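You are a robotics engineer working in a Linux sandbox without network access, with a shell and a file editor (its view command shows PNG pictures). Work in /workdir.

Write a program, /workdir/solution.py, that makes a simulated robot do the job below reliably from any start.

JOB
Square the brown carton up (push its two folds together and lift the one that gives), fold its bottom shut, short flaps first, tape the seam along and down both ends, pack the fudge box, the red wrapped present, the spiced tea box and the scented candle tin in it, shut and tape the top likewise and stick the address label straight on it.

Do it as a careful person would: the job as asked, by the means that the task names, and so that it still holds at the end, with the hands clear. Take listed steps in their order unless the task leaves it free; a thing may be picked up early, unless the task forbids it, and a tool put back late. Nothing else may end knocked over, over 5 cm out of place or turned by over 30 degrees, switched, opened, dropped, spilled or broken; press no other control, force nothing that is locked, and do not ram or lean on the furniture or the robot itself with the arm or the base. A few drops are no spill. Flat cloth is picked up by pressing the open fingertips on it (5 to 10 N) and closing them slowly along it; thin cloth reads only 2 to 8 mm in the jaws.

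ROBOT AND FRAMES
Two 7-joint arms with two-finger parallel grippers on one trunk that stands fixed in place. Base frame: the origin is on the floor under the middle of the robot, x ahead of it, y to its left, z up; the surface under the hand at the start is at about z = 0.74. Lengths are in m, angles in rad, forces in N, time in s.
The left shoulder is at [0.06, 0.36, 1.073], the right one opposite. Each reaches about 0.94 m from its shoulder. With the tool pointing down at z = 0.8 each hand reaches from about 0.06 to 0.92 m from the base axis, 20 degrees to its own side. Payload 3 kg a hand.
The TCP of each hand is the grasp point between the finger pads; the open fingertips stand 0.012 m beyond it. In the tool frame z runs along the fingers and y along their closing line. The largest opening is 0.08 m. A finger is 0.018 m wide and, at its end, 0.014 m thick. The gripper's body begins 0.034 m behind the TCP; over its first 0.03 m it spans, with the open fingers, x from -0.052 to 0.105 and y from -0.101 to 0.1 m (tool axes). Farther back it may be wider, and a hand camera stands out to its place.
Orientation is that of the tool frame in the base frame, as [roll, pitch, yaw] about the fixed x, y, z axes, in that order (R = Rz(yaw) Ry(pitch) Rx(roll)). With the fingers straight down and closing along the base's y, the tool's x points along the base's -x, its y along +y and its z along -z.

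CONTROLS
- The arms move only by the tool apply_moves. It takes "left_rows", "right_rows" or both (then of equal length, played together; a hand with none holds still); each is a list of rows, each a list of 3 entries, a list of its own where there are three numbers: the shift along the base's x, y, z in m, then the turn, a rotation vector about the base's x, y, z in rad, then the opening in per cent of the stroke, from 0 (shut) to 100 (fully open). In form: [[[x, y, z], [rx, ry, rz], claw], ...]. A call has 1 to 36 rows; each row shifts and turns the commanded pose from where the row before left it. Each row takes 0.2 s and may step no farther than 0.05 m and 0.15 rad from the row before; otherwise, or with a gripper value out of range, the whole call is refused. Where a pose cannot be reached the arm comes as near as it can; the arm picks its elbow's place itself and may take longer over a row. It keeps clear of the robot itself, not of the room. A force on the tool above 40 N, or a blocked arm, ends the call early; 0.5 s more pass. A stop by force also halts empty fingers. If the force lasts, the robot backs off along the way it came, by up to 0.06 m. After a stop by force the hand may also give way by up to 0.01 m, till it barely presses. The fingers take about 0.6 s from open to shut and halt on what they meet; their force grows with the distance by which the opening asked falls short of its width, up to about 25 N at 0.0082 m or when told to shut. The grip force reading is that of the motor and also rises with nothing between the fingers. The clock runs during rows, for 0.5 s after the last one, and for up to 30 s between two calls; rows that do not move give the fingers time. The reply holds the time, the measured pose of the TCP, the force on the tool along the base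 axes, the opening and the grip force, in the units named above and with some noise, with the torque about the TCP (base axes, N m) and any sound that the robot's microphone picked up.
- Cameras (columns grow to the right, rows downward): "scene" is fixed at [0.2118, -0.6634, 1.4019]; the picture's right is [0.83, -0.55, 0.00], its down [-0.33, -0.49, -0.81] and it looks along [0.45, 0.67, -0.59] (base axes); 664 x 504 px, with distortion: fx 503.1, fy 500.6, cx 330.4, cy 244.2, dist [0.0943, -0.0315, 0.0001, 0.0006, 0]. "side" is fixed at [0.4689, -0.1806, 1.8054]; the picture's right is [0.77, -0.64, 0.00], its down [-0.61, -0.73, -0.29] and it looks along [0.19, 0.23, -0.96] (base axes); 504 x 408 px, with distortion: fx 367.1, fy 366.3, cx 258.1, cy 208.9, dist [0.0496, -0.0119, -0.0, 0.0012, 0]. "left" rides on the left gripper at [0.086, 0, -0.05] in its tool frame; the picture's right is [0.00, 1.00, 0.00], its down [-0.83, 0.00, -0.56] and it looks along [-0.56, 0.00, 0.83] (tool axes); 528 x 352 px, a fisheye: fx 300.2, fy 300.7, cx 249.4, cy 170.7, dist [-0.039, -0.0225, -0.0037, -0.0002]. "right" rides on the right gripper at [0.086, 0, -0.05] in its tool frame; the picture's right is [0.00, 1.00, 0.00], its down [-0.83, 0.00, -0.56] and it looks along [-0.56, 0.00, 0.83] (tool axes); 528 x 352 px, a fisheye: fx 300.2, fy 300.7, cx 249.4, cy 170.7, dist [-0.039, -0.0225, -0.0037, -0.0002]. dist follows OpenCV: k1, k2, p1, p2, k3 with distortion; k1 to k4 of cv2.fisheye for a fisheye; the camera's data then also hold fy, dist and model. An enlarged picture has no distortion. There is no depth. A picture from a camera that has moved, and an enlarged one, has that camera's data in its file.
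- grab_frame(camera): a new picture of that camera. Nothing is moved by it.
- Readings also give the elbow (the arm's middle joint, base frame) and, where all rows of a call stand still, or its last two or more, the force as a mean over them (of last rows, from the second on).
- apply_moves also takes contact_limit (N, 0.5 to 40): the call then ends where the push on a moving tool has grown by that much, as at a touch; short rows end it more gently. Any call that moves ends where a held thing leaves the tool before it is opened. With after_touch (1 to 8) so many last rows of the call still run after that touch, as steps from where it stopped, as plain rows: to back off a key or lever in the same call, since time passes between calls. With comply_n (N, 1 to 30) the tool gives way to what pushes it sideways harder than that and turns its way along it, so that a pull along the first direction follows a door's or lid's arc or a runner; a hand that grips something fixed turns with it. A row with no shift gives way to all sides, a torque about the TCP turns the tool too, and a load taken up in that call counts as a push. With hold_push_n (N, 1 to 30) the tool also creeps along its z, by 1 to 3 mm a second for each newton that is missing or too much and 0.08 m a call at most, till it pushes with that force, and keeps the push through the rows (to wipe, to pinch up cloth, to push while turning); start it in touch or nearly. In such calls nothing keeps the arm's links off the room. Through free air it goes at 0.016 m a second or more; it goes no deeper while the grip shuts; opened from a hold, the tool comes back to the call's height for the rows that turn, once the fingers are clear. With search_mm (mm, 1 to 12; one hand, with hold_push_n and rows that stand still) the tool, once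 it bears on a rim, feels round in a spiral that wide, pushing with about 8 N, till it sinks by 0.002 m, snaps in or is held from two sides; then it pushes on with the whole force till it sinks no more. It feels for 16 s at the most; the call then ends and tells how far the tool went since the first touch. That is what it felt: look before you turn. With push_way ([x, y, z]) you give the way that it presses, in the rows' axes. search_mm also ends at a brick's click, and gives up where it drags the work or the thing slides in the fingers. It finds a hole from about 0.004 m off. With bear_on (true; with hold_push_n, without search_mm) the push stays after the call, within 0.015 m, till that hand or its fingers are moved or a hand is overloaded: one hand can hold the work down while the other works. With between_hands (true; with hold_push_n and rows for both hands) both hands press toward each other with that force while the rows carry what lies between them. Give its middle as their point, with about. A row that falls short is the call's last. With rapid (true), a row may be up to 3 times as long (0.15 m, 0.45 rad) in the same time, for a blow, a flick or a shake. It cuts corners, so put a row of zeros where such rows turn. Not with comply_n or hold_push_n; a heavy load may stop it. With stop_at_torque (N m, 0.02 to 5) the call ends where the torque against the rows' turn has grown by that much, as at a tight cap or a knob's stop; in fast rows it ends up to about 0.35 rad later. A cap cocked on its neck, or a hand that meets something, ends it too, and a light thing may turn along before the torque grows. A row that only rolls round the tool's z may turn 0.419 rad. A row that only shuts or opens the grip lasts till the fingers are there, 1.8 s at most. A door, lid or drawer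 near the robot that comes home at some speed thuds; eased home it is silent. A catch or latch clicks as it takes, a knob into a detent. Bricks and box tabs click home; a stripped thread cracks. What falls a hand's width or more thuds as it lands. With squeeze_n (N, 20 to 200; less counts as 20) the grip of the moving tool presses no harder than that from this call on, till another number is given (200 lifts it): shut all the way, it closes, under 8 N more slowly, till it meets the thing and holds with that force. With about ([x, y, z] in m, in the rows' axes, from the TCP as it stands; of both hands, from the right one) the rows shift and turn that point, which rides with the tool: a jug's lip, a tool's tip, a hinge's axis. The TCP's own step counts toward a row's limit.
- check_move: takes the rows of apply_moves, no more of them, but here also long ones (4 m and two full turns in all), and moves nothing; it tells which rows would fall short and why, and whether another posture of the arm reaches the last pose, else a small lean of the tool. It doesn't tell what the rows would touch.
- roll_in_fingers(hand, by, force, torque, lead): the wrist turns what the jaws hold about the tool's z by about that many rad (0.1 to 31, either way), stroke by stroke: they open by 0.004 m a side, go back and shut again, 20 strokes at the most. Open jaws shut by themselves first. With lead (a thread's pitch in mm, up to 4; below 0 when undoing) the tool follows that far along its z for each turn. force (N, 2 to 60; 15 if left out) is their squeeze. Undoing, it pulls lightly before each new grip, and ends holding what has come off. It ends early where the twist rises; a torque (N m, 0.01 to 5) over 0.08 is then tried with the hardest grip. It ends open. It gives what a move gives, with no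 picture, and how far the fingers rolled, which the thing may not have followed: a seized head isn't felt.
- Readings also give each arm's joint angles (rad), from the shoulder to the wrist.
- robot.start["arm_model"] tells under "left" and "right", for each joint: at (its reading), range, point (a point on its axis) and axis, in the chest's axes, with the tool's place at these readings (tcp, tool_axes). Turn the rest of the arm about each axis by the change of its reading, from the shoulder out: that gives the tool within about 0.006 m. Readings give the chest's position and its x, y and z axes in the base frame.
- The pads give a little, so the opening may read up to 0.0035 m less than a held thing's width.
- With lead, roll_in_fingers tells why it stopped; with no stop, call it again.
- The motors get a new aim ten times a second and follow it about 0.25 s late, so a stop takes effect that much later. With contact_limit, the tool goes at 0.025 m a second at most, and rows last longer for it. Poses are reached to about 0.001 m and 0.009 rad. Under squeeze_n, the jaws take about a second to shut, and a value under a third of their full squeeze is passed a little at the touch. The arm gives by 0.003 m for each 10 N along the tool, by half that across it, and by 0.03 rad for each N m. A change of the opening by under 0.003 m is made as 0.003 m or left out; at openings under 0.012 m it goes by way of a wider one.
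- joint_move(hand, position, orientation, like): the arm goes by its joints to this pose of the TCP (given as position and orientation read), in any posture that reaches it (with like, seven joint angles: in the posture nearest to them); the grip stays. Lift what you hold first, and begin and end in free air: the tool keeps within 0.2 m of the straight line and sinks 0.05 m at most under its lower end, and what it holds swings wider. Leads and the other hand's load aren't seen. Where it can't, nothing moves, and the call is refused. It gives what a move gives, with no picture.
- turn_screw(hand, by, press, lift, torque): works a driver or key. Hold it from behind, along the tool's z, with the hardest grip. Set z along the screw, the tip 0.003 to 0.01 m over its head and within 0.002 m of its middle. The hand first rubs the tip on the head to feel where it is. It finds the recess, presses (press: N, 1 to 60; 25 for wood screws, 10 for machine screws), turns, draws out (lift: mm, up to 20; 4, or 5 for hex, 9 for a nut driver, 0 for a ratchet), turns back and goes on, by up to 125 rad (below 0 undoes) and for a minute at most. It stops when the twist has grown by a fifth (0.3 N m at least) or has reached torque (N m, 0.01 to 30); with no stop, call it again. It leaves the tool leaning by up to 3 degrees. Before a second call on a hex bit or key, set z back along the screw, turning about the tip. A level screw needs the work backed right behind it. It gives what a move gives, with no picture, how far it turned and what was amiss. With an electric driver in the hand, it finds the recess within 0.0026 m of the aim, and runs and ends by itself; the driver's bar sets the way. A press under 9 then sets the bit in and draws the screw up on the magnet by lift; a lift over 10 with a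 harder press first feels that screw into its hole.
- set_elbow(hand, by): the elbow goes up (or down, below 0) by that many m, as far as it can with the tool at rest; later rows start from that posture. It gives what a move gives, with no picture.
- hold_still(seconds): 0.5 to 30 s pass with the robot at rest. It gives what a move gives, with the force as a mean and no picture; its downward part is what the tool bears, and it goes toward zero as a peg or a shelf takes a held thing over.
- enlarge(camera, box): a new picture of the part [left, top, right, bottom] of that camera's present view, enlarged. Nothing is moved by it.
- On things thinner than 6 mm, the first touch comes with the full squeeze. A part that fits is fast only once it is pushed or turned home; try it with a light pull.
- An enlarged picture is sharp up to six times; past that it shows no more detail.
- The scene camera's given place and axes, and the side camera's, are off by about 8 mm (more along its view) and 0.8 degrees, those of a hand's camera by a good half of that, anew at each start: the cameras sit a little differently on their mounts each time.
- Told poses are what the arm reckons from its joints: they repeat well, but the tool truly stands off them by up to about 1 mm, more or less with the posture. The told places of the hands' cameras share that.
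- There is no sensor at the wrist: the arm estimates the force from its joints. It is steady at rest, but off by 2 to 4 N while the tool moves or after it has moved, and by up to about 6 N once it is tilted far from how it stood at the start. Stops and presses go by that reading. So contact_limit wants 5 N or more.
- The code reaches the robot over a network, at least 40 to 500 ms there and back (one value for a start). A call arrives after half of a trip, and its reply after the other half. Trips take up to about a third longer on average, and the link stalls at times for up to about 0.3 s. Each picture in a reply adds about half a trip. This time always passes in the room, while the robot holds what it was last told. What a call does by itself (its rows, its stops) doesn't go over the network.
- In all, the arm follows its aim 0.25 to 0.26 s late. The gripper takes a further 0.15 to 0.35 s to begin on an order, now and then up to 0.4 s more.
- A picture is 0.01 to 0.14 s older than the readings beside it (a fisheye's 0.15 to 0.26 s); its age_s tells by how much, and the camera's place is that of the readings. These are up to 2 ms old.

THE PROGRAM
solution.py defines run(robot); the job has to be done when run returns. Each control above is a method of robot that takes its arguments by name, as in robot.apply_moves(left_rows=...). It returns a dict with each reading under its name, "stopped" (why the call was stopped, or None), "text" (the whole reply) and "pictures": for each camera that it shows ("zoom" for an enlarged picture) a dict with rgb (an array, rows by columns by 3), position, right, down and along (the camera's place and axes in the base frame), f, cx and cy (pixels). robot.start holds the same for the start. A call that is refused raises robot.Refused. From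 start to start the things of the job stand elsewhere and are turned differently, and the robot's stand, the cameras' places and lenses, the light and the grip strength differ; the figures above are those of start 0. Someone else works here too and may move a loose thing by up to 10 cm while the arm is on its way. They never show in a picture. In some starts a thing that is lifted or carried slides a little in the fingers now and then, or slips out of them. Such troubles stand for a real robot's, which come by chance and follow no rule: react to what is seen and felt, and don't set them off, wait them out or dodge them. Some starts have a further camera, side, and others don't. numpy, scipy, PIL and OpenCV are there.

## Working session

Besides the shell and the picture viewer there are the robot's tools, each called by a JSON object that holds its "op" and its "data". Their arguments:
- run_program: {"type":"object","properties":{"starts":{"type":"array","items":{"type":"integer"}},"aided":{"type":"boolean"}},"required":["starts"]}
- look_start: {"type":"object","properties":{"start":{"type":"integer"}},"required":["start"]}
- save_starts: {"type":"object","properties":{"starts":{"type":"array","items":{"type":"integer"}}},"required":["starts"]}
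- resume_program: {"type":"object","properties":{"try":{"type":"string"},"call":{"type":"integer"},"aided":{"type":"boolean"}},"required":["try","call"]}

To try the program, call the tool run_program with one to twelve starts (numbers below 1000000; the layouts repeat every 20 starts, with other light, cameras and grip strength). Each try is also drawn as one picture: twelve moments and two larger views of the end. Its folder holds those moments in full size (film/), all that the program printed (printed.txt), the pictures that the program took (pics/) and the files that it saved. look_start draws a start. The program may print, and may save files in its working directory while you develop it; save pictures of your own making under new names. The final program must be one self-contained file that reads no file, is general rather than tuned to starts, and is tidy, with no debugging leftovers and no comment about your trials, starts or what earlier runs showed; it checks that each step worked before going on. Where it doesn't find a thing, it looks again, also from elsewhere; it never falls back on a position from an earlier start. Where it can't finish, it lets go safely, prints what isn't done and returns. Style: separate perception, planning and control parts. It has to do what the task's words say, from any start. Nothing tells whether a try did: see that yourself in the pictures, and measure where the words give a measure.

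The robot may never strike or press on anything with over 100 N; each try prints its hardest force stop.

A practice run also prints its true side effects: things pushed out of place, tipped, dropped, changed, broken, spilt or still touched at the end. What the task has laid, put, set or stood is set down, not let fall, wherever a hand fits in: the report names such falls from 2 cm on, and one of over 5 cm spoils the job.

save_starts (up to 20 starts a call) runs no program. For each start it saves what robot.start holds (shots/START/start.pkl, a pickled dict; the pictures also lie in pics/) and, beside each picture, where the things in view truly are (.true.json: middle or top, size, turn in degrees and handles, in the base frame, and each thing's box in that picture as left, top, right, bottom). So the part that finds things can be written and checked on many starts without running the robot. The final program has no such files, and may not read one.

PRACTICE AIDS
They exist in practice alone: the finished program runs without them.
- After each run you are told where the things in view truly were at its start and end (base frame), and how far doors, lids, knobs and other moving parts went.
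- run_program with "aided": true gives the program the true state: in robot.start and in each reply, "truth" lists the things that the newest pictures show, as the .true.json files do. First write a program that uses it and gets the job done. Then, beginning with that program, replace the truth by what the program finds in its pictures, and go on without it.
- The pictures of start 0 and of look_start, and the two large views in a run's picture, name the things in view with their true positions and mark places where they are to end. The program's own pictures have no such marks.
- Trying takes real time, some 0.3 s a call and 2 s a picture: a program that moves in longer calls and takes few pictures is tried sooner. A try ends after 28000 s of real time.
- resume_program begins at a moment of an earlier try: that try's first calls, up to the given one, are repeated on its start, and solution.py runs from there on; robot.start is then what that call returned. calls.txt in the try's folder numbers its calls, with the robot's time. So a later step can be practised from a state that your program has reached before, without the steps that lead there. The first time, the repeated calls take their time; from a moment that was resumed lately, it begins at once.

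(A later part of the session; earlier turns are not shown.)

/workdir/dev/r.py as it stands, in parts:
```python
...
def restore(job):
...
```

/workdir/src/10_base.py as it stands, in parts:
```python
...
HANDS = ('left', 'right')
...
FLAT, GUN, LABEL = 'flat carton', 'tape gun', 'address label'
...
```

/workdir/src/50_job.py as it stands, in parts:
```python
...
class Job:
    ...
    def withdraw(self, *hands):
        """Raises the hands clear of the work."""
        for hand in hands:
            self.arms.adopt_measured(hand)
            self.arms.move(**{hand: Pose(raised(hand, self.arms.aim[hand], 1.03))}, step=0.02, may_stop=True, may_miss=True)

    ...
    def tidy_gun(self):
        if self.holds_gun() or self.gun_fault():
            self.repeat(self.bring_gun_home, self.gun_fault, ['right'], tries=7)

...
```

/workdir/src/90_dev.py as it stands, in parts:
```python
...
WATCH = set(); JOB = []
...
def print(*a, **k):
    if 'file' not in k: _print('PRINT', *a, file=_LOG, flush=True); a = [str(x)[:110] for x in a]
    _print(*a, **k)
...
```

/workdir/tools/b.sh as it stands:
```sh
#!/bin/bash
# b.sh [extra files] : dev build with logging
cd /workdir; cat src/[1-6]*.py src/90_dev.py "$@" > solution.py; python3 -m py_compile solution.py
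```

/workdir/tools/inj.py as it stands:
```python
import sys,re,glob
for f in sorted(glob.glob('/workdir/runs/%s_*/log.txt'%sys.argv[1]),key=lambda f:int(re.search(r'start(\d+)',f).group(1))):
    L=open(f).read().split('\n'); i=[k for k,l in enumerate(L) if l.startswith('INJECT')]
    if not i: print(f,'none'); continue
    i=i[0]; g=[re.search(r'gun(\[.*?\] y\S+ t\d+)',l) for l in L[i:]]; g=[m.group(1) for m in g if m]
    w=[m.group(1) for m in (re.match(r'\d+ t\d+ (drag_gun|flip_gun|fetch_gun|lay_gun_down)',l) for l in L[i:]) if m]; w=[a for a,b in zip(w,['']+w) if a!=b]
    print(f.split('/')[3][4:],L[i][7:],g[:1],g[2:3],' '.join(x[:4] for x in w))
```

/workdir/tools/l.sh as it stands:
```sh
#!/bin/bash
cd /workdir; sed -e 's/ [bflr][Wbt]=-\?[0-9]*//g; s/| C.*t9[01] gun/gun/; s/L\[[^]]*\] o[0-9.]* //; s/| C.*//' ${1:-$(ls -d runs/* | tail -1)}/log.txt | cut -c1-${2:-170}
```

```bash
cd /workdir && cat src/40_control.py src/60_run.py src/90_dev.py
```

```text
# ========================================================================= control

MOST_ROWS = 36      # in one call
MOST_MISSES = 8     # poses of one path that the arm may fall short of


class Trouble(Exception):
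    """An attempt did not work."""


class Failure(Exception):
    """A step did not work in any of its attempts."""


def swing_and_twist(hand, R):
    """Splits a hand's orientation into its lean and its turn, within the wrist's range."""
    axis = np.cross(-Z, R[:, 2])
    lean = np.arctan2(np.linalg.norm(axis), -R[2, 2])
    swing = axis * lean / max(np.linalg.norm(axis), 1e-9)
    x = Rotation.from_rotvec(-swing).apply(R[:, 0])
    return swing, wrap(np.degrees(np.arctan2(-x[1], -x[0])), about=-70 * SIDE[hand])


def in_steps(starts, paths, step, turn):
    """The hands' paths as whole poses that are reached together and lie at most `step` and `turn` apart."""
    ways = {hand: [starts[hand]] for hand in paths}
    for i in range(max(map(len, paths.values()))):
        legs = {}
        for hand, path in paths.items():
            at = ways[hand][-1]
            goal = Pose(*(old if new is None else new for old, new in zip(at, path[min(i, len(path) - 1)])))
            legs[hand] = at, goal.p - at.p, rotvec(goal.R @ at.R.T), goal.grip
        n = max(1, *(int(np.ceil(max(np.linalg.norm(shift) / step, np.linalg.norm(spin) / turn) - 1e-6))
                     for _, shift, spin, _ in legs.values()))
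        for hand, (at, shift, spin, grip) in legs.items():
            ways[hand] += [Pose(at.p + t * shift, Rotation.from_rotvec(t * spin).as_matrix() @ at.R, grip)
                           for t in np.arange(1, n + 1) / n]
    return {hand: way[1:] for hand, way in ways.items()}


def as_rows(poses):
    return [[np.round(b.p - a.p, 7).tolist(), np.round(rotvec(b.R @ a.R.T), 7).tolist(), float(b.grip)]
            for a, b in zip(poses, poses[1:])]


def raised(hand, pose, height):
    """The hand's place lifted to `height`, and drawn in towards the shoulder where the arm would be stretched."""
    if pose.p[2] >= height:
        return pose.p
    point = pose.p * [1, 1, 0] + height * Z
    wrist = point - HAND_LENGTH * pose.R[:, 2] - SHOULDER[hand]
    out, room = wrist * [1, 1, 0], np.sqrt(ARM_REACH ** 2 - wrist[2] ** 2)
    return point - max(0, 1 - room / np.linalg.norm(out)) * out


class Arms:
    """Plays paths of absolute hand poses and keeps the newest readings."""

    def __init__(self, robot):
        self.robot = robot
        self.reading = dict(robot.start)
        self.aim = {hand: self.measured(hand)._replace(grip=min(100, 100 * self.opening(hand) / STROKE))
                    for hand in HANDS}
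        self.heard = ''

    def measured(self, hand):
        R = Rotation.from_euler('xyz', self.reading[hand + '_orientation']).as_matrix()
        return Pose(np.array(self.reading[hand + '_position'], float), R)

    def opening(self, hand):
        return self.reading[hand + '_opening']

    def squeeze(self, hand):
        return self.reading[hand + '_grip_force']

    def force(self, hand):
        return np.array(self.reading[hand + '_force'], float)

    def clamping(self, axis):
        return (self.force('left') - self.force('right')) @ axis / 2

    def holds(self, hand, width):
        return abs(self.opening(hand) - width) < 0.006 and self.aim[hand].grip == 0

    def adopt_measured(self, *hands):
        for hand in hands:
            self.aim[hand] = self.measured(hand)._replace(grip=self.aim[hand].grip)

    def play(self, paths, options):
        """One call. Gives how many poses were played, why it was stopped and by how much a pose was missed."""
        reply = self.robot.apply_moves(**{hand + '_rows': as_rows([self.aim[hand]] + path[:MOST_ROWS])
                                          for hand, path in paths.items()}, **options)
        self.reading.update(reply)
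        self.heard += ''.join(line for line in reply['text'].splitlines() if 'heard' in line)
        short = re.search(r'out of reach\D*(\d+)', reply['text'])
        done, missed = max(1, int(short.group(1))) if short else MOST_ROWS, None
        self.aim.update({hand: path[:done][-1] for hand, path in paths.items()})
        if reply['stopped'] or short:
            missed = max(np.linalg.norm(self.measured(hand).p - self.aim[hand].p) for hand in paths)
            self.adopt_measured(*paths)
        return done, reply['stopped'], missed

    def move(self, left=None, right=None, step=0.04, turn=0.13, wait=0, may_stop=False, may_miss=False, **options):
        """Takes a pose or a list of poses for each hand; parts of a pose that are None stay as they are.

        Raises Trouble if the path is stopped (unless `may_stop`) or out of reach (unless `may_miss`)."""
        paths = {hand: ([path] if isinstance(path, Pose) else list(path)) + [Pose()] * wait
                 for hand, path in zip(HANDS, (left, right)) if path is not None}
        self.heard, misses = '', 0
        while any(paths.values()):
            paths = in_steps(self.aim, paths, step, turn)
            done, stopped, missed = self.play(paths, options)
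            if stopped and may_stop:
                return
            if stopped:
                raise Trouble(stopped)
            misses += missed is not None
            if may_miss and misses > MOST_MISSES:
                return
            if not may_miss and (misses > MOST_MISSES or (missed or 0) > 0.012):
                raise Trouble('a pose was out of reach')
            paths = {hand: path[done:] for hand, path in paths.items()}

    def move_both(self, path, **options):
        """Plays a list of {hand: pose}."""
        return self.move(**{hand: [poses[hand] for poses in path] for hand in HANDS}, **options)

    def shift(self, by, hands=HANDS, **options):
        return self.move(**{hand: shifted(self.aim[hand], by) for hand in hands}, **options)

    def part(self, axis, by, **options):
        """Moves each hand outwards along `axis`, which points to the left."""
        return self.move(**{hand: shifted(self.aim[hand], by * SIDE[hand] * axis) for hand in HANDS}, **options)

    def grip(self, hand, opening, **options):
        self.move(**{hand: Pose(grip=opening)}, wait=2, **options)

    def bear_down(self, hand, force, rows=8):
        """Presses down with `force`, which lasts till that hand is moved."""
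        self.move(**{hand: Pose()}, wait=rows, hold_push_n=force, bear_on=True, push_way=[0, 0, -1])
        self.adopt_measured(hand)

    def travel(self, left=None, right=None, height=TRAVEL_HEIGHT, wait=0, **options):
        """Through free air: up to `height`, across with the wrist turning its feasible way, and down."""
        goals = {hand: goal for hand, goal in zip(HANDS, (left, right)) if goal is not None}
        paths = {}
        for hand, goal in goals.items():
            start = self.aim[hand]
            a, b = (raised(hand, pose, height) for pose in (start, goal))
            (swing_a, twist_a), (swing_b, twist_b) = (swing_and_twist(hand, pose.R) for pose in (start, goal))
            paths[hand] = [Pose(a)]
            for t in (0.25, 0.5, 0.75, 1):
                lean = Rotation.from_rotvec(swing_a + t * (swing_b - swing_a)).as_matrix()
                paths[hand].append(Pose(a + t * (b - a), lean @ rot(Z, twist_a + t * (twist_b - twist_a)) @ DOWN,
                                        goal.grip))
            paths[hand] += [Pose(goal.p + min(above, b[2] - goal.p[2]) * Z) for above in (0.036, 0.018) if goal.p[2] < 0.88]
            paths[hand].append(goal)
        self.move(**paths, step=0.048, turn=0.145, wait=wait, **options)
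        self.true_up(*goals)

    def true_up(self, *hands):
        """In free air: takes out what presses and stops have left between the aim and the real pose."""
        goals = {}
        for hand in hands:
            aim, real = self.aim[hand], self.measured(hand)
            if np.linalg.norm(aim.p - real.p) > 0.0018 or np.linalg.norm(rotvec(aim.R @ real.R.T)) > 0.016:
                goals[hand] = aim
                self.adopt_measured(hand)
        if goals:
            self.move(**goals)

    def unwind(self, *hands):
        """In free air: undoes the twist that builds up between an arm's first and third joint."""
        for hand in hands:
            joints = list(self.reading[hand + '_joint angles'])
            if abs(joints[2]) > 0.7:
                joints[:3] = wrap(joints[0] + joints[2], 2 * np.pi), 0.0, 0.0
                try:
                    self.reading.update(self.robot.joint_move(hand=hand, position=self.reading[hand + '_position'],
                                                              orientation=self.reading[hand + '_orientation'], like=joints))
                except self.robot.Refused:
                    pass

    def lift_elbow(self, hand):
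        self.reading.update(self.robot.set_elbow(hand=hand, by=0.15))

    def picture(self, hand):
        return self.robot.grab_frame(camera=hand)['pictures'][hand]



def run(robot):
    job = Job(robot)
    steps = job.steps()
    try:
        while steps:
            steps[0][1]()
            steps.pop(0)
        print('The carton is packed, taped and labelled.')
    except (Trouble, Failure, robot.Refused) as problem:
        print('Stopped: %s.' % problem)
        print('Not done: %s.' % ', '.join(name for name, _ in steps))
    finally:
        job.let_go()
import sys, time, traceback, pickle
_DATA = open('data.pkl', 'wb')
np.set_printoptions(precision=4, suppress=True, linewidth=200)
_LOG = open('log.txt', 'w'); TRUTH = {}; FRESH = {}
def log(*a): print(*a, file=_LOG, flush=True)
def true_flat():
    t = TRUTH['brown carton']; return Place([*(np.array(t['centre']) + 0.075 * heading(t['yaw']))[:2], TABLE], t['yaw'] + 90)
def true_wall():
    w = [(180 - t['now'] if 'back' in n else t['now']) for n, t in FRESH.items() if n.endswith('wall') and 'now' in t]
    return w[0] if w else 90
def true_carton(near):
    t = TRUTH['brown carton']; c = np.array(t['centre']); sg = 1 if c[2] > 0.83 else -1; w = true_wall(); yaw = t['yaw']
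    m = c + HALF_SHORT * heading(yaw + sg * w)
    if 'brown carton back wall' in FRESH: m = (c + FRESH['brown carton back wall']['centre']) / 2
    if 'brown carton left wall' in FRESH and 'brown carton right wall' in FRESH:
        d = np.array(FRESH['brown carton right wall']['centre']) - FRESH['brown carton left wall']['centre']; yaw = np.degrees(np.arctan2(d[1], d[0]))
    return Carton([*m[:2], RIM_ON_FLAPS if sg > 0 else RIM_ON_BOTTOM], wrap(yaw, 180, near.yaw), sg * (w - 90))
def state():
    o = []; c = FRESH.get('brown carton')
    if c: o.append('C%s y%s t%s' % (c['centre'], c['yaw'], c['tilt']))
    o += sorted('%s=%.0f' % (''.join(w[0] for w in n.split()[2:-1]) + ('W' if n.endswith('wall') else ''), t['now']) for n, t in FRESH.items() if n.startswith('brown carton ') and 'now' in t)
    o += ['%s%s y%s t%s' % (n.split()[-1][:3] if 'gun' in n or 'label' in n else n[:5], t['centre'], t['yaw'], t['tilt']) for n, t in FRESH.items() if n in WATCH]
    return ' '.join(o)
WATCH = set(); JOB = []
class Spy:
    def __init__(s, r, n0=0): s.r = r; s.start = r.start; s.Refused = r.Refused; s.n = n0; s.last = {k: v for k, v in r.start.items() if k not in ('pictures', 'truth', 'arm_model')}; s.el = dict(left=0, right=0); s.note(r.start)
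    def note(s, reply):
        if reply.get('truth') is not None:
            FRESH.clear(); FRESH.update({t['name']: t for t in reply['truth']}); TRUTH.update(FRESH)
    def __getattr__(s, name):
        def call(**kw):
            if s.n > CALL0 + 750: raise SystemError('too many calls')
            reply = getattr(s.r, name)(**kw); s.n += 1; s.note(reply)
            f = sys._getframe(1); who = []
            while f:
                if isinstance(f.f_locals.get('self'), Job): who.append('%s:%d' % (f.f_code.co_name, f.f_lineno))
                f = f.f_back
            extra = [l for l in reply['text'].split('\n') if not l.startswith(('time', 'left_', 'right_', 'chest', 'left joints', 'right joints', 'stops so far'))]
            if name == 'apply_moves':
                hs = ' '.join('%s%s o%.1f' % (h[0].upper(), np.round(reply[h + '_force']).astype(int).tolist(), reply[h + '_opening'] * 1000) for h in HANDS) + ' q%.2f g%.0f' % (reply['right_torque'][1], reply['right_grip_force'])
                log(s.n, 't%.0f' % reply['time'], who[0] if who else '', hs, '|', state(), *(['!!', reply['stopped']] if reply['stopped'] else []), *[e[:200] for e in extra])
            elif name == 'joint_move': log(s.n, 't%.0f' % reply['time'], 'joint_move', kw['hand'], s.last[kw['hand'] + '_joint angles'], reply[kw['hand'] + '_joint angles'], *[e[:150] for e in extra])
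            elif name == 'set_elbow': log(s.n, 't%.0f' % reply['time'], name, s.last['right_joint angles'], reply['right_joint angles'], *[e[:150] for e in extra])
            elif name != 'grab_frame': log(s.n, name, who[:2], state())
            s.last.update({k: v for k, v in reply.items() if k not in ('pictures', 'truth', 'arm_model')})
            pickle.dump(dict(s.last, mounts=JOB[0].eyes.mounts if JOB else None, whites=dict(JOB[0].eyes.whites) if JOB else None, n=s.n, call=name, kw={k: v for k, v in kw.items() if 'rows' not in k}, who=who, fresh=dict(FRESH), known=dict(TRUTH) if name == 'grab_frame' else None), _DATA); _DATA.flush()
            s.el = {h: reply.get(h + '_elbow', s.el[h]) for h in HANDS}
            return reply
        return call
def dev_run(robot):
    job = Job(Spy(robot, CALL0)); steps = job.steps(); JOB.append(job)
    try: main(job, steps)
    except Exception as e: log("EXC", repr(e)[:200], [(f.name, f.lineno) for f in traceback.extract_tb(e.__traceback__)][2:]); print(repr(e)[:150])
def play(job, steps, a=0, b=99):
    for i, (name, f) in list(enumerate(steps))[a:b]:
        log('=====', i, name); WATCH.clear()
        WATCH.update([name[9:]] if name.startswith('pack') else ['address label'] if 'label' in name else ['red tape gun']); f()
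CALL0 = 0
def main(job, steps): play(job, steps)
run = dev_run
_print = print
def print(*a, **k):
    if 'file' not in k: _print('PRINT', *a, file=_LOG, flush=True); a = [str(x)[:110] for x in a]
    _print(*a, **k)
_locate, _find, _carton = locate, Eyes.find, Eyes.carton
_LAST = []
def locate(*a, **k):
    s = _locate(*a, **k); _LAST.append('e%.2f c%.2f' % s[1:]); return s
def _f(views, lies, *a, **k):
    thing = lies[0]; _LAST.clear(); p = _find(views, lies, *a, **k); thing = p.lie if p else thing; name = getattr(thing, 'name', thing); err = ''
    key = {FLAT: 'brown carton', GUN: 'red tape gun', UPTURNED_GUN: 'red tape gun', **dict.fromkeys(EDGED_GUNS, 'red tape gun')}.get(name, name); t = TRUTH.get(key)
    if p and t:
        T = true_flat() if thing == FLAT else Place(np.array(t['centre']) + getattr(thing, 'height', 0) / 2 * Z, t['yaw'] + 90 * (thing == LABEL))
        err = 'err %s %.1f%s' % (np.round((p.p - T.p) * 1000, 1), wrap(p.yaw - T.yaw, 180) * (thing != CANDLE), '' if key in FRESH else ' stale')
    log('SEE', name, getattr(thing, 'height', ''), len(views), _LAST, p and '%s %.1f' % (p.p, p.yaw), err); return p
def _c(views, near, **k):
    _LAST.clear(); c = _carton(views, near, **k); err = ''
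    if c and 'brown carton' in FRESH: T = true_carton(c); err = 'err %s %.1f %.1f' % (np.round((c.p - T.p) * 1000, 1), c.yaw - T.yaw, c.shear - T.shear)
    log('SEE carton', len(views), _LAST, c and '%s y%.1f s%.1f %s' % (c.p, c.yaw, c.shear, [round(c.flaps[f]) for f in FLAPS]), err); return c
Eyes.find, Eyes.carton = staticmethod(_f), staticmethod(_c)
```

```bash
cd /workdir && sed -n 1,290p src/50_job.py
```

```text
# ============================================================================= job

GENTLE, LOOSE, FIRM = 20, 25, 200    # squeeze of the jaws in N
TRIES = 3


def is_off(place, goal, distance, turn):
    return np.linalg.norm((place.p - goal.p)[:2]) > distance or abs(wrap(place.yaw - goal.yaw)) > turn


class Job:
    def __init__(self, robot):
        self.arms = Arms(robot)
        self.eyes = Eyes(self.arms)
        self.places = {}        # where each thing was last seen
        self.carton = None
        self.carton_goal = BOTTOM_PLACE
        self.gun_home = None

    def repeat(self, action, check, hands=HANDS, tries=TRIES):
        """Does `action` till `check`, which names a fault or gives None, finds nothing amiss."""
        for _ in range(tries):
            try:
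                action()
            except Trouble as trouble:
                print('Trouble: %s' % trouble)
                self.withdraw(*hands)
            try:
                fault = check()
            except Trouble as trouble:
                fault = str(trouble)
            if not fault:
                return
            print('Fault: %s' % fault)
        raise Failure(fault)

    def withdraw(self, *hands):
        """Raises the hands clear of the work."""
        for hand in hands:
            self.arms.adopt_measured(hand)
            self.arms.move(**{hand: Pose(raised(hand, self.arms.aim[hand], 1.03))}, step=0.02, may_stop=True, may_miss=True)

    # --------------------------------------------------------------------- looking

    def look(self, **poses):
        self.arms.travel(**poses, wait=1, may_miss=True)
        return [self.eyes.view(hand) for hand in poses]

    def survey(self):
        views = self.eyes.calibrate([view for poses in table_looks() for view in self.look(**poses)])
        for thing in (FLAT, GUN, LABEL, *ITEMS):
            self.places[thing] = self.eyes.find(views[-2:] + views[6:8] + views[2:4], [thing])
        self.gun_home = self.places[GUN] or self.find(GUN)

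    def find(self, thing, hands=HANDS):
        """Looks where the thing was last seen, from several sides if need be, and then all over the table."""
        near, place = self.places.get(thing), None
        for poses in thing_looks(thing, near) if near else ():
            place = place or self.eyes.find(self.look(**poses), [near.lie], near)
        self.places[thing] = place or self.search(thing, hands)
        return self.places[thing]

    def search(self, thing, hands):
        """Finds a thing that may be anywhere and lie on any of its sides."""
        for looks in (table_looks()[1::2], table_looks()[::2]):
            views = [view for poses in looks for view in self.look(**{hand: poses[hand] for hand in hands})]
            for lies in lies_of(thing):
                near = self.eyes.find(views, lies, least=0.5)
                closer = [view for poses in thing_looks(thing, near) for view in self.look(**poses)] if near else []
                place = near and self.eyes.find(closer, lies, near, reach=0.04, least=0.62)
                if place:
                    return place
        raise Trouble('the %s was not found' % getattr(thing, 'name', thing))

    def hover_over(self, thing, hand, hover, height):
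        """Brings the hand to the thing and gives its place as seen from there, in case it was moved."""
        for _ in range(TRIES):
            place = self.find(thing, [hand])
            self.arms.travel(**{hand: hover(place)}, height=height, wait=1)
            place = self.eyes.find([self.eyes.view(hand)], [place.lie], place, reach=0.008, swing=6, least=0.55)
            if place:
                self.places[thing] = None
                return place
        raise Trouble('the %s does not stay in place' % getattr(thing, 'name', thing))

    def find_carton(self):
        for poses in carton_looks(self.carton.p):
            views = self.look(**poses)
            self.arms.unwind(*HANDS)
            carton = self.eyes.carton(views, self.carton)
            if carton:
                self.carton = carton
                return views
        raise Trouble('the standing carton was not found')

    def find_held_carton(self):
        views = []
        for pose in held_looks(self.carton):
            views += self.look(right=pose)
            carton = self.eyes.carton(views, self.carton)
            if carton and carton.is_shut():
                self.carton = carton
                return
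        raise Trouble('the long flaps are not down')

    # ------------------------------------------------------------------ setting up

    def drag_flat(self):
        arms, flat = self.arms, self.find(FLAT)
        arms.travel(**drag_poses(flat, 0.02), height=0.9)
        arms.move(**drag_poses(flat, 0.006), step=0.008)
        arms.move(**drag_poses(flat), step=0.002, wait=1)
        way = [Place(flat.p + t * (FLAT_PLACE.p - flat.p), flat.yaw + t * (FLAT_PLACE.yaw - flat.yaw))
               for t in np.linspace(0.2, 1, 5)]
        arms.move_both([drag_poses(place) for place in way], step=0.012, turn=0.06)
        self.places[FLAT] = Place(FLAT_PLACE.p, FLAT_PLACE.yaw, FLAT)

    def flat_fault(self):
        if is_off(self.find(FLAT), FLAT_PLACE, 0.018, 4):
            return 'the flat carton is not where it can be opened'

    def open_carton(self):
        """Pushes the folds together, lifts the one that gives, stands the carton up and bends it square."""
        self.repeat(self.drag_flat, self.flat_fault)
        arms, flat = self.arms, self.places[FLAT]
        path, middle = upending(flat)
        self.carton = Carton((*middle[:2], RIM_ON_FLAPS), flat.yaw + 62, 8)
        ready = fold_poses(flat, 0, 0, -0.006, *SQUARING[0][3:])
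        arms.travel(**{hand: shifted(pose, 0.02 * Z) for hand, pose in ready.items()}, height=0.9)
        arms.move(**{hand: shifted(pose, 0.004 * Z) for hand, pose in ready.items()}, step=0.008)
        arms.move(**ready, step=0.001)
        try:
            arms.move(**fold_poses(flat, *SQUARING[0]), step=0.006, turn=0.06)
            if arms.clamping(flat.v) < 10:
                raise Trouble('the fingers missed the folds')
            for stages in (SQUARING[1:3], SQUARING[3:5], SQUARING[5:]):
                arms.move_both([fold_poses(flat, *stage) for stage in stages], step=0.006, turn=0.06)
            if arms.clamping(flat.v) > 15:
                raise Trouble('the fold did not give')
            arms.move_both(path, step=0.01, turn=0.06)
            arms.part(flat.v, -OVERBEND, step=0.005)
            arms.robot.hold_still(seconds=14)
            arms.part(flat.v, OVERBEND, step=0.008)
        finally:
            arms.part(flat.v, 0.018, step=0.008, may_stop=True)
        arms.shift(0.24 * Z)

    def opening_fault(self):
        self.find_carton()

    def carry_carton(self):
        """Takes the carton by a flap to where it is taped."""
        arms, carton = self.arms, self.carton
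        goal = Carton((*BOTTOM_PLACE.p[:2], carton.p[2]), BOTTOM_PLACE.yaw - SQUARING_TURN)
        take, put = flap_pinch(carton), flap_pinch(goal)._replace(grip=None)
        arms.travel(left=shifted(take, 0.04 * Z), right=park_pose('right'))
        arms.move(left=take, step=0.015)
        try:
            arms.grip('left', 0, squeeze_n=GENTLE)
            arms.move(left=[shifted(take._replace(grip=None), 0.02 * Z), shifted(put, 0.02 * Z), put], step=0.015, turn=0.08)
        finally:
            arms.grip('left', 45)
        self.carton = goal

    def carrying_fault(self):
        self.find_carton()
        if is_off(self.carton, Place(BOTTOM_PLACE.p, BOTTOM_PLACE.yaw - SQUARING_TURN), 0.012, 4):
            return 'the carton is not where it can be taped'

    def set_up(self):
        self.repeat(self.open_carton, self.opening_fault)
        self.repeat(self.carry_carton, self.carrying_fault)

    # ----------------------------------------------------------------------- flaps

    def spread_flaps(self, flaps):
        """`flaps` gives each hand one of two opposite flaps, so that their pushes cancel."""
        arms, carton = self.arms, self.carton.squared(0.5)
        push = dict(outside=False, lean=18, splay=6 if 'far' in flaps.values() else 0)
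        inside = {hand: flap_touch(carton, flap, 0, gap=0.008, **push) for hand, flap in flaps.items()}
        arms.travel(**{hand: shifted(pose, 0.04 * Z) for hand, pose in inside.items()})
        arms.move(**{hand: [inside[hand]] + flap_sweep(carton, flap, 0, -130, **push)
                     + flap_sweep(carton, flap, -118, -50, gap=0.003, **push) for hand, flap in flaps.items()})
        self.carton.flaps.update(dict.fromkeys(flaps.values(), SPREAD))

    def flap_fault(self, flaps, angle):
        self.find_carton()
        for flap in flaps:
            if abs(self.carton.flaps[flap] - angle) > 22:
                return 'the %s flap stands at %.0f degrees instead of %.0f' % (flap, self.carton.flaps[flap], angle)

    def spread(self, **flaps):
        self.repeat(lambda: self.spread_flaps(flaps), lambda: self.flap_fault(flaps.values(), SPREAD))

    def fold_short_flaps(self):
        arms, carton = self.arms, self.carton.squared()
        flaps = {'left': 'near', 'right': 'far'}
        start = min(carton.flaps['near'], carton.flaps['far'])
        start -= 12 * (start < -20)
        behind = {hand: short_flap_push(carton, flap, start, gap=0.012) for hand, flap in flaps.items()}
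        arms.travel(**{hand: shifted(pose, 0.05 * Z) for hand, pose in behind.items()})
        arms.move(**{hand: [behind[hand]] + [short_flap_push(carton, flap, a) for a in angles_between(start, 70)]
                     + [crease_press(carton, flap, 125)] for hand, flap in flaps.items()}, step=0.015, wait=1)
        arms.move(**{hand: short_flap_push(carton, flap, 40) for hand, flap in flaps.items()}, step=0.02)
        self.carton.flaps.update(near=CREASED, far=CREASED)

    def fold_long_flaps(self):
        """Ends with the left hand holding both flaps down."""
        arms, carton = self.arms, self.carton.squared()
        left_start, right_start = (min(carton.flaps[flap] - 25, 40) for flap in ('left', 'right'))
        push = dict(outside=True, lean=35, along=0.075, grip=0)
        behind = flap_touch(carton, 'right', right_start, gap=0.015, **push)
        if carton.flaps['right'] < 20:
            hold = short_flap_hold(carton)
            arms.travel(left=shifted(hold, 0.09 * Z), right=shifted(behind, 0.08 * Z))
            arms.move(left=hold, right=behind, step=0.012)
            arms.move(right=flap_sweep(carton, 'right', right_start, 50, **push))
            arms.move(left=shifted(hold, 0.10 * Z + 0.015 * carton.v), step=0.02)
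        else:
            arms.travel(left=park_pose('left'), right=behind)
        behind = left_flap_push(carton, left_start, gap=0.015)
        arms.travel(left=shifted(behind, 0.10 * Z), height=0.9)
        arms.move(left=behind, right=flap_sweep(carton, 'right', 60, 82, **push), step=0.02)
        arms.move(right=flap_touch(carton, 'right', SHUT, **push), step=0.003)
        arms.bear_down('right', 18)
        arms.move(left=[left_flap_push(carton, a) for a in angles_between(left_start, 88)] + [seam_hold(carton, 0.026, 0, 0)])
        arms.grip('left', 40)
        arms.move(left=[seam_hold(carton, 0.016, 0, 60), seam_hold(carton, 0.006, 0, 90)], step=0.005, wait=1)
        arms.move(left=seam_hold(carton, 0.006, -0.003, 90), step=0.005)
        arms.shift(0.06 * Z - 0.03 * carton.v, ['right'])
        arms.bear_down('left', 16)
        self.carton = Carton(carton.p, carton.yaw, 0, dict.fromkeys(FLAPS, SHUT))

    # ------------------------------------------------------------------------ tape

    def drag_gun(self, gun):
        arms, path = self.arms, gun_drag(gun, self.gun_home)
        arms.travel(right=shifted(path[0], 0.03 * Z), height=self.carton.p[2] + 0.1)
        arms.move(right=path[0], step=0.008)
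        arms.bear_down('right', 14)
        sunk = arms.aim['right'].p - path[0].p
        arms.move(right=[shifted(pose, sunk) for pose in path[1:]], step=0.012, turn=0.08, hold_push_n=14, push_way=[0, 0, -1])
        self.withdraw('right')

    def topple_gun(self, gun):
        path = gun_topple(gun)
        self.arms.travel(right=shifted(path[0], 0.07 * Z), height=self.carton.p[2] + 0.1)
        self.arms.move(right=path, step=0.008)
        self.withdraw('right')

    def flip_gun(self, gun):
        arms = self.arms
        raising, turning, laying = gun_flip(gun, self.gun_home)
        arms.travel(right=shifted(raising[0], 0.04 * Z)._replace(grip=60), height=0.9)
        arms.move(right=raising[0], step=0.01)
        arms.grip('right', 0, squeeze_n=LOOSE)
        try:
            arms.move(right=raising[1:], step=0.015)
            arms.move(right=turning, step=0.02)
            arms.move(right=laying, step=0.01)
        finally:
            arms.grip('right', 60)

    def holds_gun(self):
        return self.arms.holds('right', HANDLE_WIDTH)

    def lay_gun_down(self, height, hover):
        """Carries the gun home at `height` and lowers it slowly from `hover` above its place."""
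        arms, grasp = self.arms, gun_grasp(self.gun_home)._replace(grip=None)
        arms.travel(right=shifted(grasp, hover * Z), height=height)
        arms.move(right=shifted(grasp, 0.001 * Z), step=0.005, may_stop=True)
        arms.grip('right', 60)
        self.places[GUN] = self.gun_home

    def rescue_gun(self):
        """Lays down a gun that is still held, with room for it to have slid or swung in the jaws."""
        if self.holds_gun():
            self.lay_gun_down(self.carton.p[2] + 0.25, 0.1)

    def bring_gun_home(self):
        """One step towards the gun lying in its place with the roll up."""
        if self.holds_gun():
            return self.rescue_gun()
        gun, home = self.places[GUN] or self.find(GUN, ['right']), self.gun_home
        self.places[GUN] = None
        if gun.lie in EDGED_GUNS:
            self.topple_gun(gun)
        elif gun.lie == GUN or is_off(gun, home, 0.035, 18):
            self.drag_gun(gun)
```

```bash
cd /workdir && sed -n 291,530p src/50_job.py; cat tools/res.py; cat dev/inj.py; cat dev/r.py
```

```text
            self.places[GUN] = Place(home.p, home.yaw, gun.lie)
        else:
            self.flip_gun(gun)
            self.places[GUN] = home

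    def gun_fault(self):
        gun = None if self.holds_gun() else self.find(GUN, ['right'])
        if not gun or gun.lie != GUN or is_off(gun, self.gun_home, 0.035, 18):
            return 'the tape gun does not lie in its place'

    def tidy_gun(self):
        if self.holds_gun() or self.gun_fault():
            self.repeat(self.bring_gun_home, self.gun_fault, ['right'], tries=7)

    def fetch_gun(self):
        arms = self.arms
        gun = self.hover_over(GUN, 'right', lambda place: shifted(gun_grasp(place), 0.08 * Z), 0.9)
        arms.move(right=[shifted(gun_grasp(gun), 0.04 * Z), gun_grasp(gun)], step=0.01)
        arms.grip('right', 0, squeeze_n=FIRM)
        if not self.holds_gun():
            arms.grip('right', 60)
            raise Trouble('the tape gun was missed')
        arms.shift(0.11 * Z, ['right'], step=0.02)
        arms.travel(right=gun_upright(self.carton), height=0)
        arms.move(right=gun_pose(self.carton, 0.158, -0.03, 86), step=0.025)
        arms.move(right=gun_pose(self.carton, *TAPE_READY), step=0.01)
        arms.true_up('right')
        if not self.eyes.gun_is_seated(self.eyes.view('right')):
            raise Trouble('the tape gun has slid in the jaws')

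    def hold_top(self, along, across, lean, force):
        arms = self.arms
        arms.move(left=[shifted(arms.aim['left'], 0.025 * Z), top_hold(self.carton, along, across, lean, 0.03)])
        arms.true_up('left')
        arms.move(left=top_hold(self.carton, along, across, lean, 0.004), step=0.012)
        arms.bear_down('left', force, rows=10)

    def draw_tape(self):
        """Up the far end, along the seam and down the near end, where the tape is cut."""
        arms, carton = self.arms, self.carton
        arms.move(right=gun_path(carton, TAPE_START, 0.003), wait=2)
        for wind in (12, 16, 20):
            if 'rip' not in arms.heard:
                arms.move(right=gun_pose(carton, *TAPE_START[-1][:3], wind), turn=0.03, wait=2)
        arms.move(right=gun_path(carton, TAPE_UP, 0.005), wait=2)
        self.hold_top(0, 0.058, 40, 16)
        arms.move(right=gun_path(carton, TAPE_ALONG, 0.008), wait=2)
        self.hold_top(0.065, 0.005, 26, 20)
        over, down, cut, leave = tape_finish(arms.squeeze('right'))
        for marks, step in ((over, 0.004), (down, 0.004), (cut, 0.005)):
            arms.move(right=gun_path(carton, marks, step), wait=2)
        arms.lift_elbow('right')
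        arms.move(right=gun_path(carton, leave, 0.008) + gun_aside(carton), step=0.035)

    def tape_shut(self):
        self.tidy_gun()
        if min(self.carton.flaps.values()) > 0 and is_off(self.carton, self.carton_goal, 0.008, 2.5):
            self.slide_carton()
        self.fold_long_flaps()
        self.find_held_carton()
        if is_off(self.carton, self.carton_goal, 0.028, 5):
            raise Trouble('the carton has slid out of reach')
        try:
            self.fetch_gun()
            self.draw_tape()
            self.lay_gun_down(0.88, 0.025)
        finally:
            self.rescue_gun()

    def tape_fault(self):
        views = self.look(**tape_looks(self.carton)) + self.find_carton()
        if not self.carton.is_shut():
            return 'the flaps did not stay shut'
        bare = self.eyes.bare_parts(views, self.carton)
        if bare:
            return 'there is no tape on the ' + ' and the '.join(bare)

    def shut_and_tape(self):
        self.repeat(self.fold_short_flaps, lambda: self.flap_fault(('near', 'far'), CREASED))
        self.repeat(self.tape_shut, self.tape_fault, tries=5)

    def close_bottom(self):
        self.spread(left='left', right='right')
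        self.shut_and_tape()

    # ----------------------------------------------------------- moving the carton

    def clamp_carton(self):
        """Takes the carton between the hands and gives the height at which they hold it."""
        arms, carton = self.arms, self.carton
        height = max(carton.p[2] - 0.09, TABLE + 0.075)
        arms.travel(**clamp_poses(carton, height + 0.13, gap=0.04))
        arms.move(**clamp_poses(carton, height, gap=0.015))
        arms.move(**clamp_poses(carton, height), step=0.005, wait=2)
        if arms.clamping(carton.v) < 5:
            arms.part(carton.v, 0.03, step=0.008)
            raise Trouble('the hands missed the carton')
        return height

    def release_carton(self, height, pitch=12, roll=0):
        arms, carton = self.arms, self.carton
        arms.move(**clamp_poses(carton, height, pitch, roll), step=0.004)
        arms.move(**clamp_poses(carton, height, pitch, roll, 0.015), step=0.008)
        arms.move(**clamp_poses(carton, height + 0.15, pitch, roll, 0.04))

    def slide_carton(self):
        height, old = self.clamp_carton(), self.carton
        self.carton = Carton((*self.carton_goal.p[:2], old.p[2]), self.carton_goal.yaw, old.shear, old.flaps)
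        self.arms.move_both([clamp_poses(carton, height + 0.006) for carton in (old, self.carton)], step=0.008, turn=0.05)
        self.release_carton(height)
        self.find_carton()

    def roll_carton(self):
        arms, air = self.arms, 0.94
        height = self.clamp_carton()
        landing = TABLE + self.carton.p[2] - height + 0.0055
        arms.move_both([clamp_poses(self.carton, height + 0.02), clamp_poses(self.carton, air, 0)], step=0.02, turn=0.08)
        self.carton = Carton((*TOP_PLACE.p[:2], RIM_ON_BOTTOM), TOP_PLACE.yaw)
        arms.move_both([clamp_poses(self.carton, air, 0, roll) for roll in (0, 60, 120, 180)])
        arms.move(**clamp_poses(self.carton, landing + 0.02, 14, 180), step=0.02, turn=0.08)
        self.release_carton(landing, 14, 180)

    def rolling_fault(self):
        self.find_carton()
        if self.carton.is_shut():
            return 'the carton has not been turned over'

    def turn_over(self):
        self.tidy_gun()
        self.repeat(self.roll_carton, self.rolling_fault)
        self.carton_goal = TOP_PLACE

    # --------------------------------------------------------------------- packing

    def open_top(self):
        self.spread(left='left', right='right')
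        self.spread(left='near', right='far')

    def set_down(self, item, release):
        arms = self.arms
        arms.travel(left=shifted(release, 0.13 * Z), height=max(release.p[2] + 0.13, 0.92))
        arms.move(left=shifted(release, 0.07 * Z), step=0.02)
        arms.move(left=release, step=0.005, contact_limit=9, may_stop=True)
        if not arms.holds('left', item.width) or arms.measured('left').p[2] > release.p[2] + 0.045:
            raise Trouble('the %s could not be set down' % item.name)
        arms.grip('left', 100 * (item.width + 0.008) / STROKE)
        arms.shift(0.13 * Z, ['left'], step=0.02)

    def carry_in(self, item):
        arms = self.arms
        arms.travel(right=park_pose('right'))
        place = self.hover_over(item, 'left', lambda place: shifted(item_grasp(place), 0.07 * Z), 0.9)
        item, grasp = place.lie, item_grasp(place)
        arms.move(left=[shifted(grasp, 0.03 * Z), grasp], step=0.012)
        arms.grip('left', 0, squeeze_n=GENTLE)
        if not arms.holds('left', item.width):
            arms.grip('left', grasp.grip)
            raise Trouble('the %s was missed' % item.name)
        try:
            arms.shift(0.04 * Z, ['left'], step=0.015)
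            self.set_down(item, item_release(item, self.carton))
        finally:
            if arms.holds('left', item.width):
                self.set_down(item, grasp._replace(grip=None))

    def packing_fault(self, *items):
        views = self.find_carton()
        for item in items:
            if not self.eyes.is_inside(views, item, self.carton):
                return 'the %s is not in the carton' % item.name

    def pack(self, item):
        self.repeat(lambda: self.carry_in(item), lambda: self.packing_fault(item), ['left'])

    # ----------------------------------------------------------------------- label

    def peel_label(self):
        arms, end = self.arms, -LABEL_SIZE[0] / 2
        label = self.hover_over(LABEL, 'left', lambda place: label_hand(place, end - 0.03, 0.02, 35, 40), 0.95)
        arms.move(left=[label_hand(label, end - 0.02, 0, 35), label_hand(label, end + LABEL_BITE, 0, 35)], step=0.01)
        arms.grip('left', 0, squeeze_n=FIRM)
        arms.move(left=[label_hand(label, end + 0.004, 0.015, 35), label_hand(label, end - 0.02, 0.05, 35)], step=0.006)

    def lay_label(self):
        """The left hand lays the label's free end down, the right one pins it and the left one smooths it."""
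        arms, place = self.arms, label_place(self.carton)
        arms.travel(right=park_pose('right'))
        self.peel_label()
        arms.travel(left=label_hand(place, -0.025, 0.11, 35), height=0.96, wait=1)
        arms.move(left=[label_hand(place, *mark) for mark in
                        ((-0.021, 0.08, 35), (-0.029, 0.06, 35), (-0.042, 0.035, 40), (-0.044, 0.022, 42))], step=0.005)
        arms.travel(right=shifted(label_press(place, 0.04, 0.06, 22, 0), 0.03 * place.u), height=1.0)
        arms.move(right=[label_press(place, 0.04, 0.01, 22, 0), label_press(place, 0.04, -0.0035, 22, 0)], step=0.008)
        arms.grip('left', 12)
        arms.move(left=[label_hand(place, -0.058, 0.020, 42), label_hand(place, -0.07, 0.022, 42)], step=0.003)
        arms.move(left=[label_hand(place, -0.10, 0.05, 42), shifted(label_hand(place, -0.10, 0.08, 42), 0.15 * place.v)])
        arms.shift(0.03 * Z, ['right'])
        arms.travel(left=park_pose('left'), right=park_pose('right'), height=0.95)
        path = []
        for along in np.linspace(0.046, -0.046, 5):
            path += [label_press(place, along, lift, 0, 45) for lift in (0.008, -0.003, -0.003, 0.008)]
        arms.travel(left=path[0], height=0.95)
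        arms.move(left=path, step=0.008)

    def label_fault(self):
        views = self.find_carton()
        goal = label_place(self.carton)
        label = self.eyes.find(views, [LABEL], goal, reach=0.08, swing=45, level=goal.p[2])
        if not label:
            return 'the label is not on the carton'
        if abs(label.yaw - goal.yaw) > 8:
            return 'the label is crooked'

    def stick_label(self):
        self.repeat(self.lay_label, self.label_fault)

    # --------------------------------------------------------------- the whole job

    def let_go(self):
        """Lowers what a hand still holds onto what is under it and takes the hands clear of the work."""
        arms = self.arms
        for hand in HANDS:
            if arms.aim[hand].grip == 0 and arms.opening(hand) > 0.004:
                arms.adopt_measured(hand)
                arms.shift((TABLE + TIP - arms.aim[hand].p[2]) * Z, [hand], step=0.005, contact_limit=9, may_stop=True, may_miss=True)
                arms.grip(hand, 100, may_stop=True)
        self.withdraw(*HANDS)
        arms.travel(**{hand: park_pose(hand)._replace(grip=100) for hand in HANDS}, may_stop=True, may_miss=True)

    def steps(self):
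        return [('look the table over', self.survey), ('square the carton up', self.set_up),
                ('shut and tape the bottom', self.close_bottom), ('turn the carton over', self.turn_over),
                ('open the top', self.open_top),
                *(('pack the ' + item.name, lambda item=item: self.pack(item)) for item in ITEMS),
                ('shut and tape the top', self.shut_and_tape), ('stick the label on', self.stick_label),
                ('put the tape gun back', self.tidy_gun)]
# res.py run call : prints dev code that restores the Job's state of that run at that call
import sys,re; sys.path.insert(0,'/workdir/tools'); from D import *
d,n=sys.argv[1],int(sys.argv[2]); D=load(d); r=[x for x in D if x['n']==n][0]
print('CALL0=%d'%n); print('def restore(job):')
for k in('mounts','whites'): print('    job.eyes.%s={h:np.array(v) for h,v in %r.items()}'%(k,{h:v.tolist() for h,v in r[k].items()}))
num=r'(-?[0-9.]+)'; seen={}; first={}
for l in open('/workdir/runs/%s/log.txt'%d):
    if l[0].isdigit() and int(l.split()[0])>n: break
    m=re.match(r'SEE carton .*\] \[ *%s +%s +%s *\] y%s s%s (\[.*?\])'%((num,)*5),l)
    if m: seen['c']=m.groups()
    m=re.match(r'SEE ([a-z ]+?) [0-9. ]+\[.*\] \[ *%s +%s +%s *\] %s'%((num,)*4),l)
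    if m and m.group(1)!='carton': seen[m.group(1)]=m.groups()[1:]; first.setdefault(m.group(1),m.groups()[1:])
if 'c' in seen: print('    job.carton=Carton((%s,%s,%s),%s,%s,zip(FLAPS,%s))'%seen.pop('c'))
print('    T={getattr(t,"name",t):t for t in (FLAT,GUN,LABEL,*ITEMS)}')
for k,v in seen.items():
    if k!='upturned tape gun': print('    job.places[T[%r]]=Place((%s,%s,%s),%s,T[%r])'%(k,*v,k))
print('    job.gun_home=Place((%s,%s,%s),%s,GUN)'%first['tape gun'])
import zlib
def inject(job, phase, frac):
    """dev: opens the jaws for a moment in that phase"""
    arms=job.arms; old=arms.play; st=dict(done=False,n=0)
    def play_(paths, options):
        f=sys._getframe(1); who=[]
        while f: who.append(f.f_code.co_name); f=f.f_back
        if not st['done'] and 'right' in paths and job.holds_gun() and 'grip' not in who and 'true_up' not in who:
            ph=None
            if 'fetch_gun' in who: ph=st['n']; st['n']+=1
            if 'lay_gun_down' in who and 'travel' in who: ph=9
            if ph==phase:
                st['done']=True; P=paths['right'][:MOST_ROWS]; k=int(frac*len(P)); P=(P+[P[-1]]*5)[:k+4]
                P=[p._replace(grip=36) if i>=max(0,k-1) else p for i,p in enumerate(P)]
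                log('INJECT',phase,k,len(paths['right']))
                old({'right':P},options); arms.play=old; arms.grip('right',0)
                if not job.holds_gun(): raise Trouble('injected: it left the tool')
                return min(len(P),len(paths['right'])),None,None
        return old(paths,options)
    arms.play=play_
def main(job, steps):
    rng=np.random.default_rng(zlib.crc32(job.arms.robot.start['pictures']['left']['rgb'].tobytes()))
    phase=rng.choice([0,1,2,9],p=[0.08,0.37,0.2,0.35]); frac=rng.uniform(0.3 if phase==9 else 0.1,0.95)
    inject(job,phase,frac)
    play(job,steps,0,3); log('===== tidy'); job.tidy_gun(); print('DONE')
CALL0=273
def restore(job):
    job.eyes.mounts={h:np.array(v) for h,v in {'left': [0.0021128231863926155, 0.0003660132849392278, -0.004378515966629472, 0.005867322016773435, 0.0012416901439737337, -0.0025490548676241555], 'right': [-0.0007486590907350351, -0.005970175732139635, -0.0012117140289310548, 0.0008586151378711486, 0.00032010947610805425, -0.00448436523055703]}.items()}
    job.eyes.whites={h:np.array(v) for h,v in {'left': [5.296502113342285, 5.201698303222656, 5.069141864776611], 'right': [5.177190780639648, 5.1241655349731445, 5.011864185333252]}.items()}
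    job.carton=Carton((0.5862,-0.0875,0.8425),-9.1,2.4,zip(FLAPS,[90, 90, 91, 89]))
    T={getattr(t,"name",t):t for t in (FLAT,GUN,LABEL,*ITEMS)}
    job.places[T['flat carton']]=Place((0.5739,-0.1071,0.74),0.7,T['flat carton'])
    job.places[T['tape gun']]=Place((0.6459,-0.4122,0.769),8.1,T['tape gun'])
    job.places[T['address label']]=Place((0.7413,0.2144,0.815),7.9,T['address label'])
    job.places[T['fudge box']]=Place((0.6262,0.1994,0.7731),-1.8,T['fudge box'])
    job.places[T['red wrapped present']]=Place((0.5293,0.2932,0.7762),0.3,T['red wrapped present'])
    job.places[T['spiced tea box']]=Place((0.6057,0.2404,0.7801),2.8,T['spiced tea box'])
    job.places[T['scented candle tin']]=Place((0.5288,0.1995,0.7781),0.0,T['scented candle tin'])
    job.gun_home=Place((0.6417,-0.4128,0.769),8.3,GUN)
```

```bash
cd /workdir && ls runs | tail -20; python3 tools/res.py 096_start5 97 > dev/r.py; cat >> dev/r.py <<'E'
def main(job, steps):
    restore(job); WATCH.add('red tape gun')
    job.withdraw(*HANDS)
    job.places[GUN]=None
    job.tidy_gun(); print('DONE')
E
cat dev/r.py | cut -c1-200; tools/b.sh dev/r.py; tools/l.sh runs/096_start5 200 | sed -n '/^9[0-9] /,/^10[3-9] /p' | head -30
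```

```text
090_start46
091_start46
092_start66
093_start53
094_start53
095_start73
096_start0
096_start1
096_start10
096_start11
096_start2
096_start3
096_start4
096_start5
096_start6
096_start7
096_start8
096_start9
097_start53
098_start53
CALL0=97
def restore(job):
    job.eyes.mounts={h:np.array(v) for h,v in {'left': [0.0008650091192649211, -0.003726072039838049, 0.013369898212999755, 0.0023375754137436116, -0.0031736508998254954, 0.0007382154932655823], 'righ
    job.eyes.whites={h:np.array(v) for h,v in {'left': [5.236312389373779, 5.166733741760254, 5.075857162475586], 'right': [5.142955780029297, 5.071009635925293, 4.964555740356445]}.items()}
    job.carton=Carton((0.6126,-0.0858,0.9165),-9.5,-1.9,zip(FLAPS,[90, 90, 90, 89]))
    T={getattr(t,"name",t):t for t in (FLAT,GUN,LABEL,*ITEMS)}
    job.places[T['flat carton']]=Place((0.5731,-0.1048,0.74),0.0,T['flat carton'])
    job.places[T['tape gun']]=Place((0.6547,-0.4002,0.769),9.7,T['tape gun'])
    job.places[T['address label']]=Place((0.7401,0.2078,0.815),-3.2,T['address label'])
    job.places[T['fudge box']]=Place((0.6329,0.2057,0.7744),1.1,T['fudge box'])
    job.places[T['red wrapped present']]=Place((0.5293,0.2948,0.7779),3.6,T['red wrapped present'])
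    job.places[T['spiced tea box']]=Place((0.6295,0.298,0.7813),5.6,T['spiced tea box'])
    job.places[T['scented candle tin']]=Place((0.5344,0.2006,0.783),0.0,T['scented candle tin'])
    job.gun_home=Place((0.6536,-0.4012,0.769),10.0,GUN)
def main(job, steps):
    restore(job); WATCH.add('red tape gun')
    job.withdraw(*HANDS)
    job.places[GUN]=None
    job.tidy_gun(); print('DONE')
91 t204 fetch_gun:1443 R[1, 0, 0] o44.1 q0.13 g0 gun[0.653, -0.401, 0.769] y10.0 t0
92 t206 fetch_gun:1444 R[0, 1, 0] o22.1 q0.10 g32 gun[0.653, -0.4, 0.769] y10.0 t0
93 t208 fetch_gun:1448 R[1, 1, -5] o22.1 q0.30 g32 gun[0.653, -0.4, 0.879] y10.0 t0
INJECT 1 15 22
94 t212 fetch_gun:1449 R[0, 3, -2] o29.0 q0.28 g0 
95 t214 fetch_gun:1449 R[0, 4, -2] o0.0 q0.28 g25 
PRINT Trouble: injected: it left the tool
96 t215 withdraw:1185 R[0, 3, -2] o0.0 q0.16 g25 gun[0.765, -0.285, 0.789] y-26.0 t90
97 t216 withdraw:1185 R[1, 3, -3] o0.0 q0.28 g25 gun[0.765, -0.285, 0.789] y-26.0 t90
98 t223 look:1190 R[0, 2, 1] o80.0 q0.08 g0 gun[0.765, -0.285, 0.789] y-26.0 t90
99 t223 look:1190 R[0, 2, 0] o80.0 q0.05 g0 gun[0.765, -0.285, 0.789] y-26.0 t90
102 t226 look:1190 R[1, 2, 0] o80.0 q0.01 g0 
SEE carton 2 ['e0.79 c0.93', 'e0.71 c0.90'] [ 0.6127 -0.0825  0.9165] y-10.9 s-2.5 [90, 89, 40, 39] err [0.2 0.5 0. ] 0.2 -0.2
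PRINT Fault: the flaps did not stay shut
105 t231 look:1190 R[0, 1, 0] o80.0 q-0.16 g0 gun[0.765, -0.285, 0.789] y-26.0 t90
```

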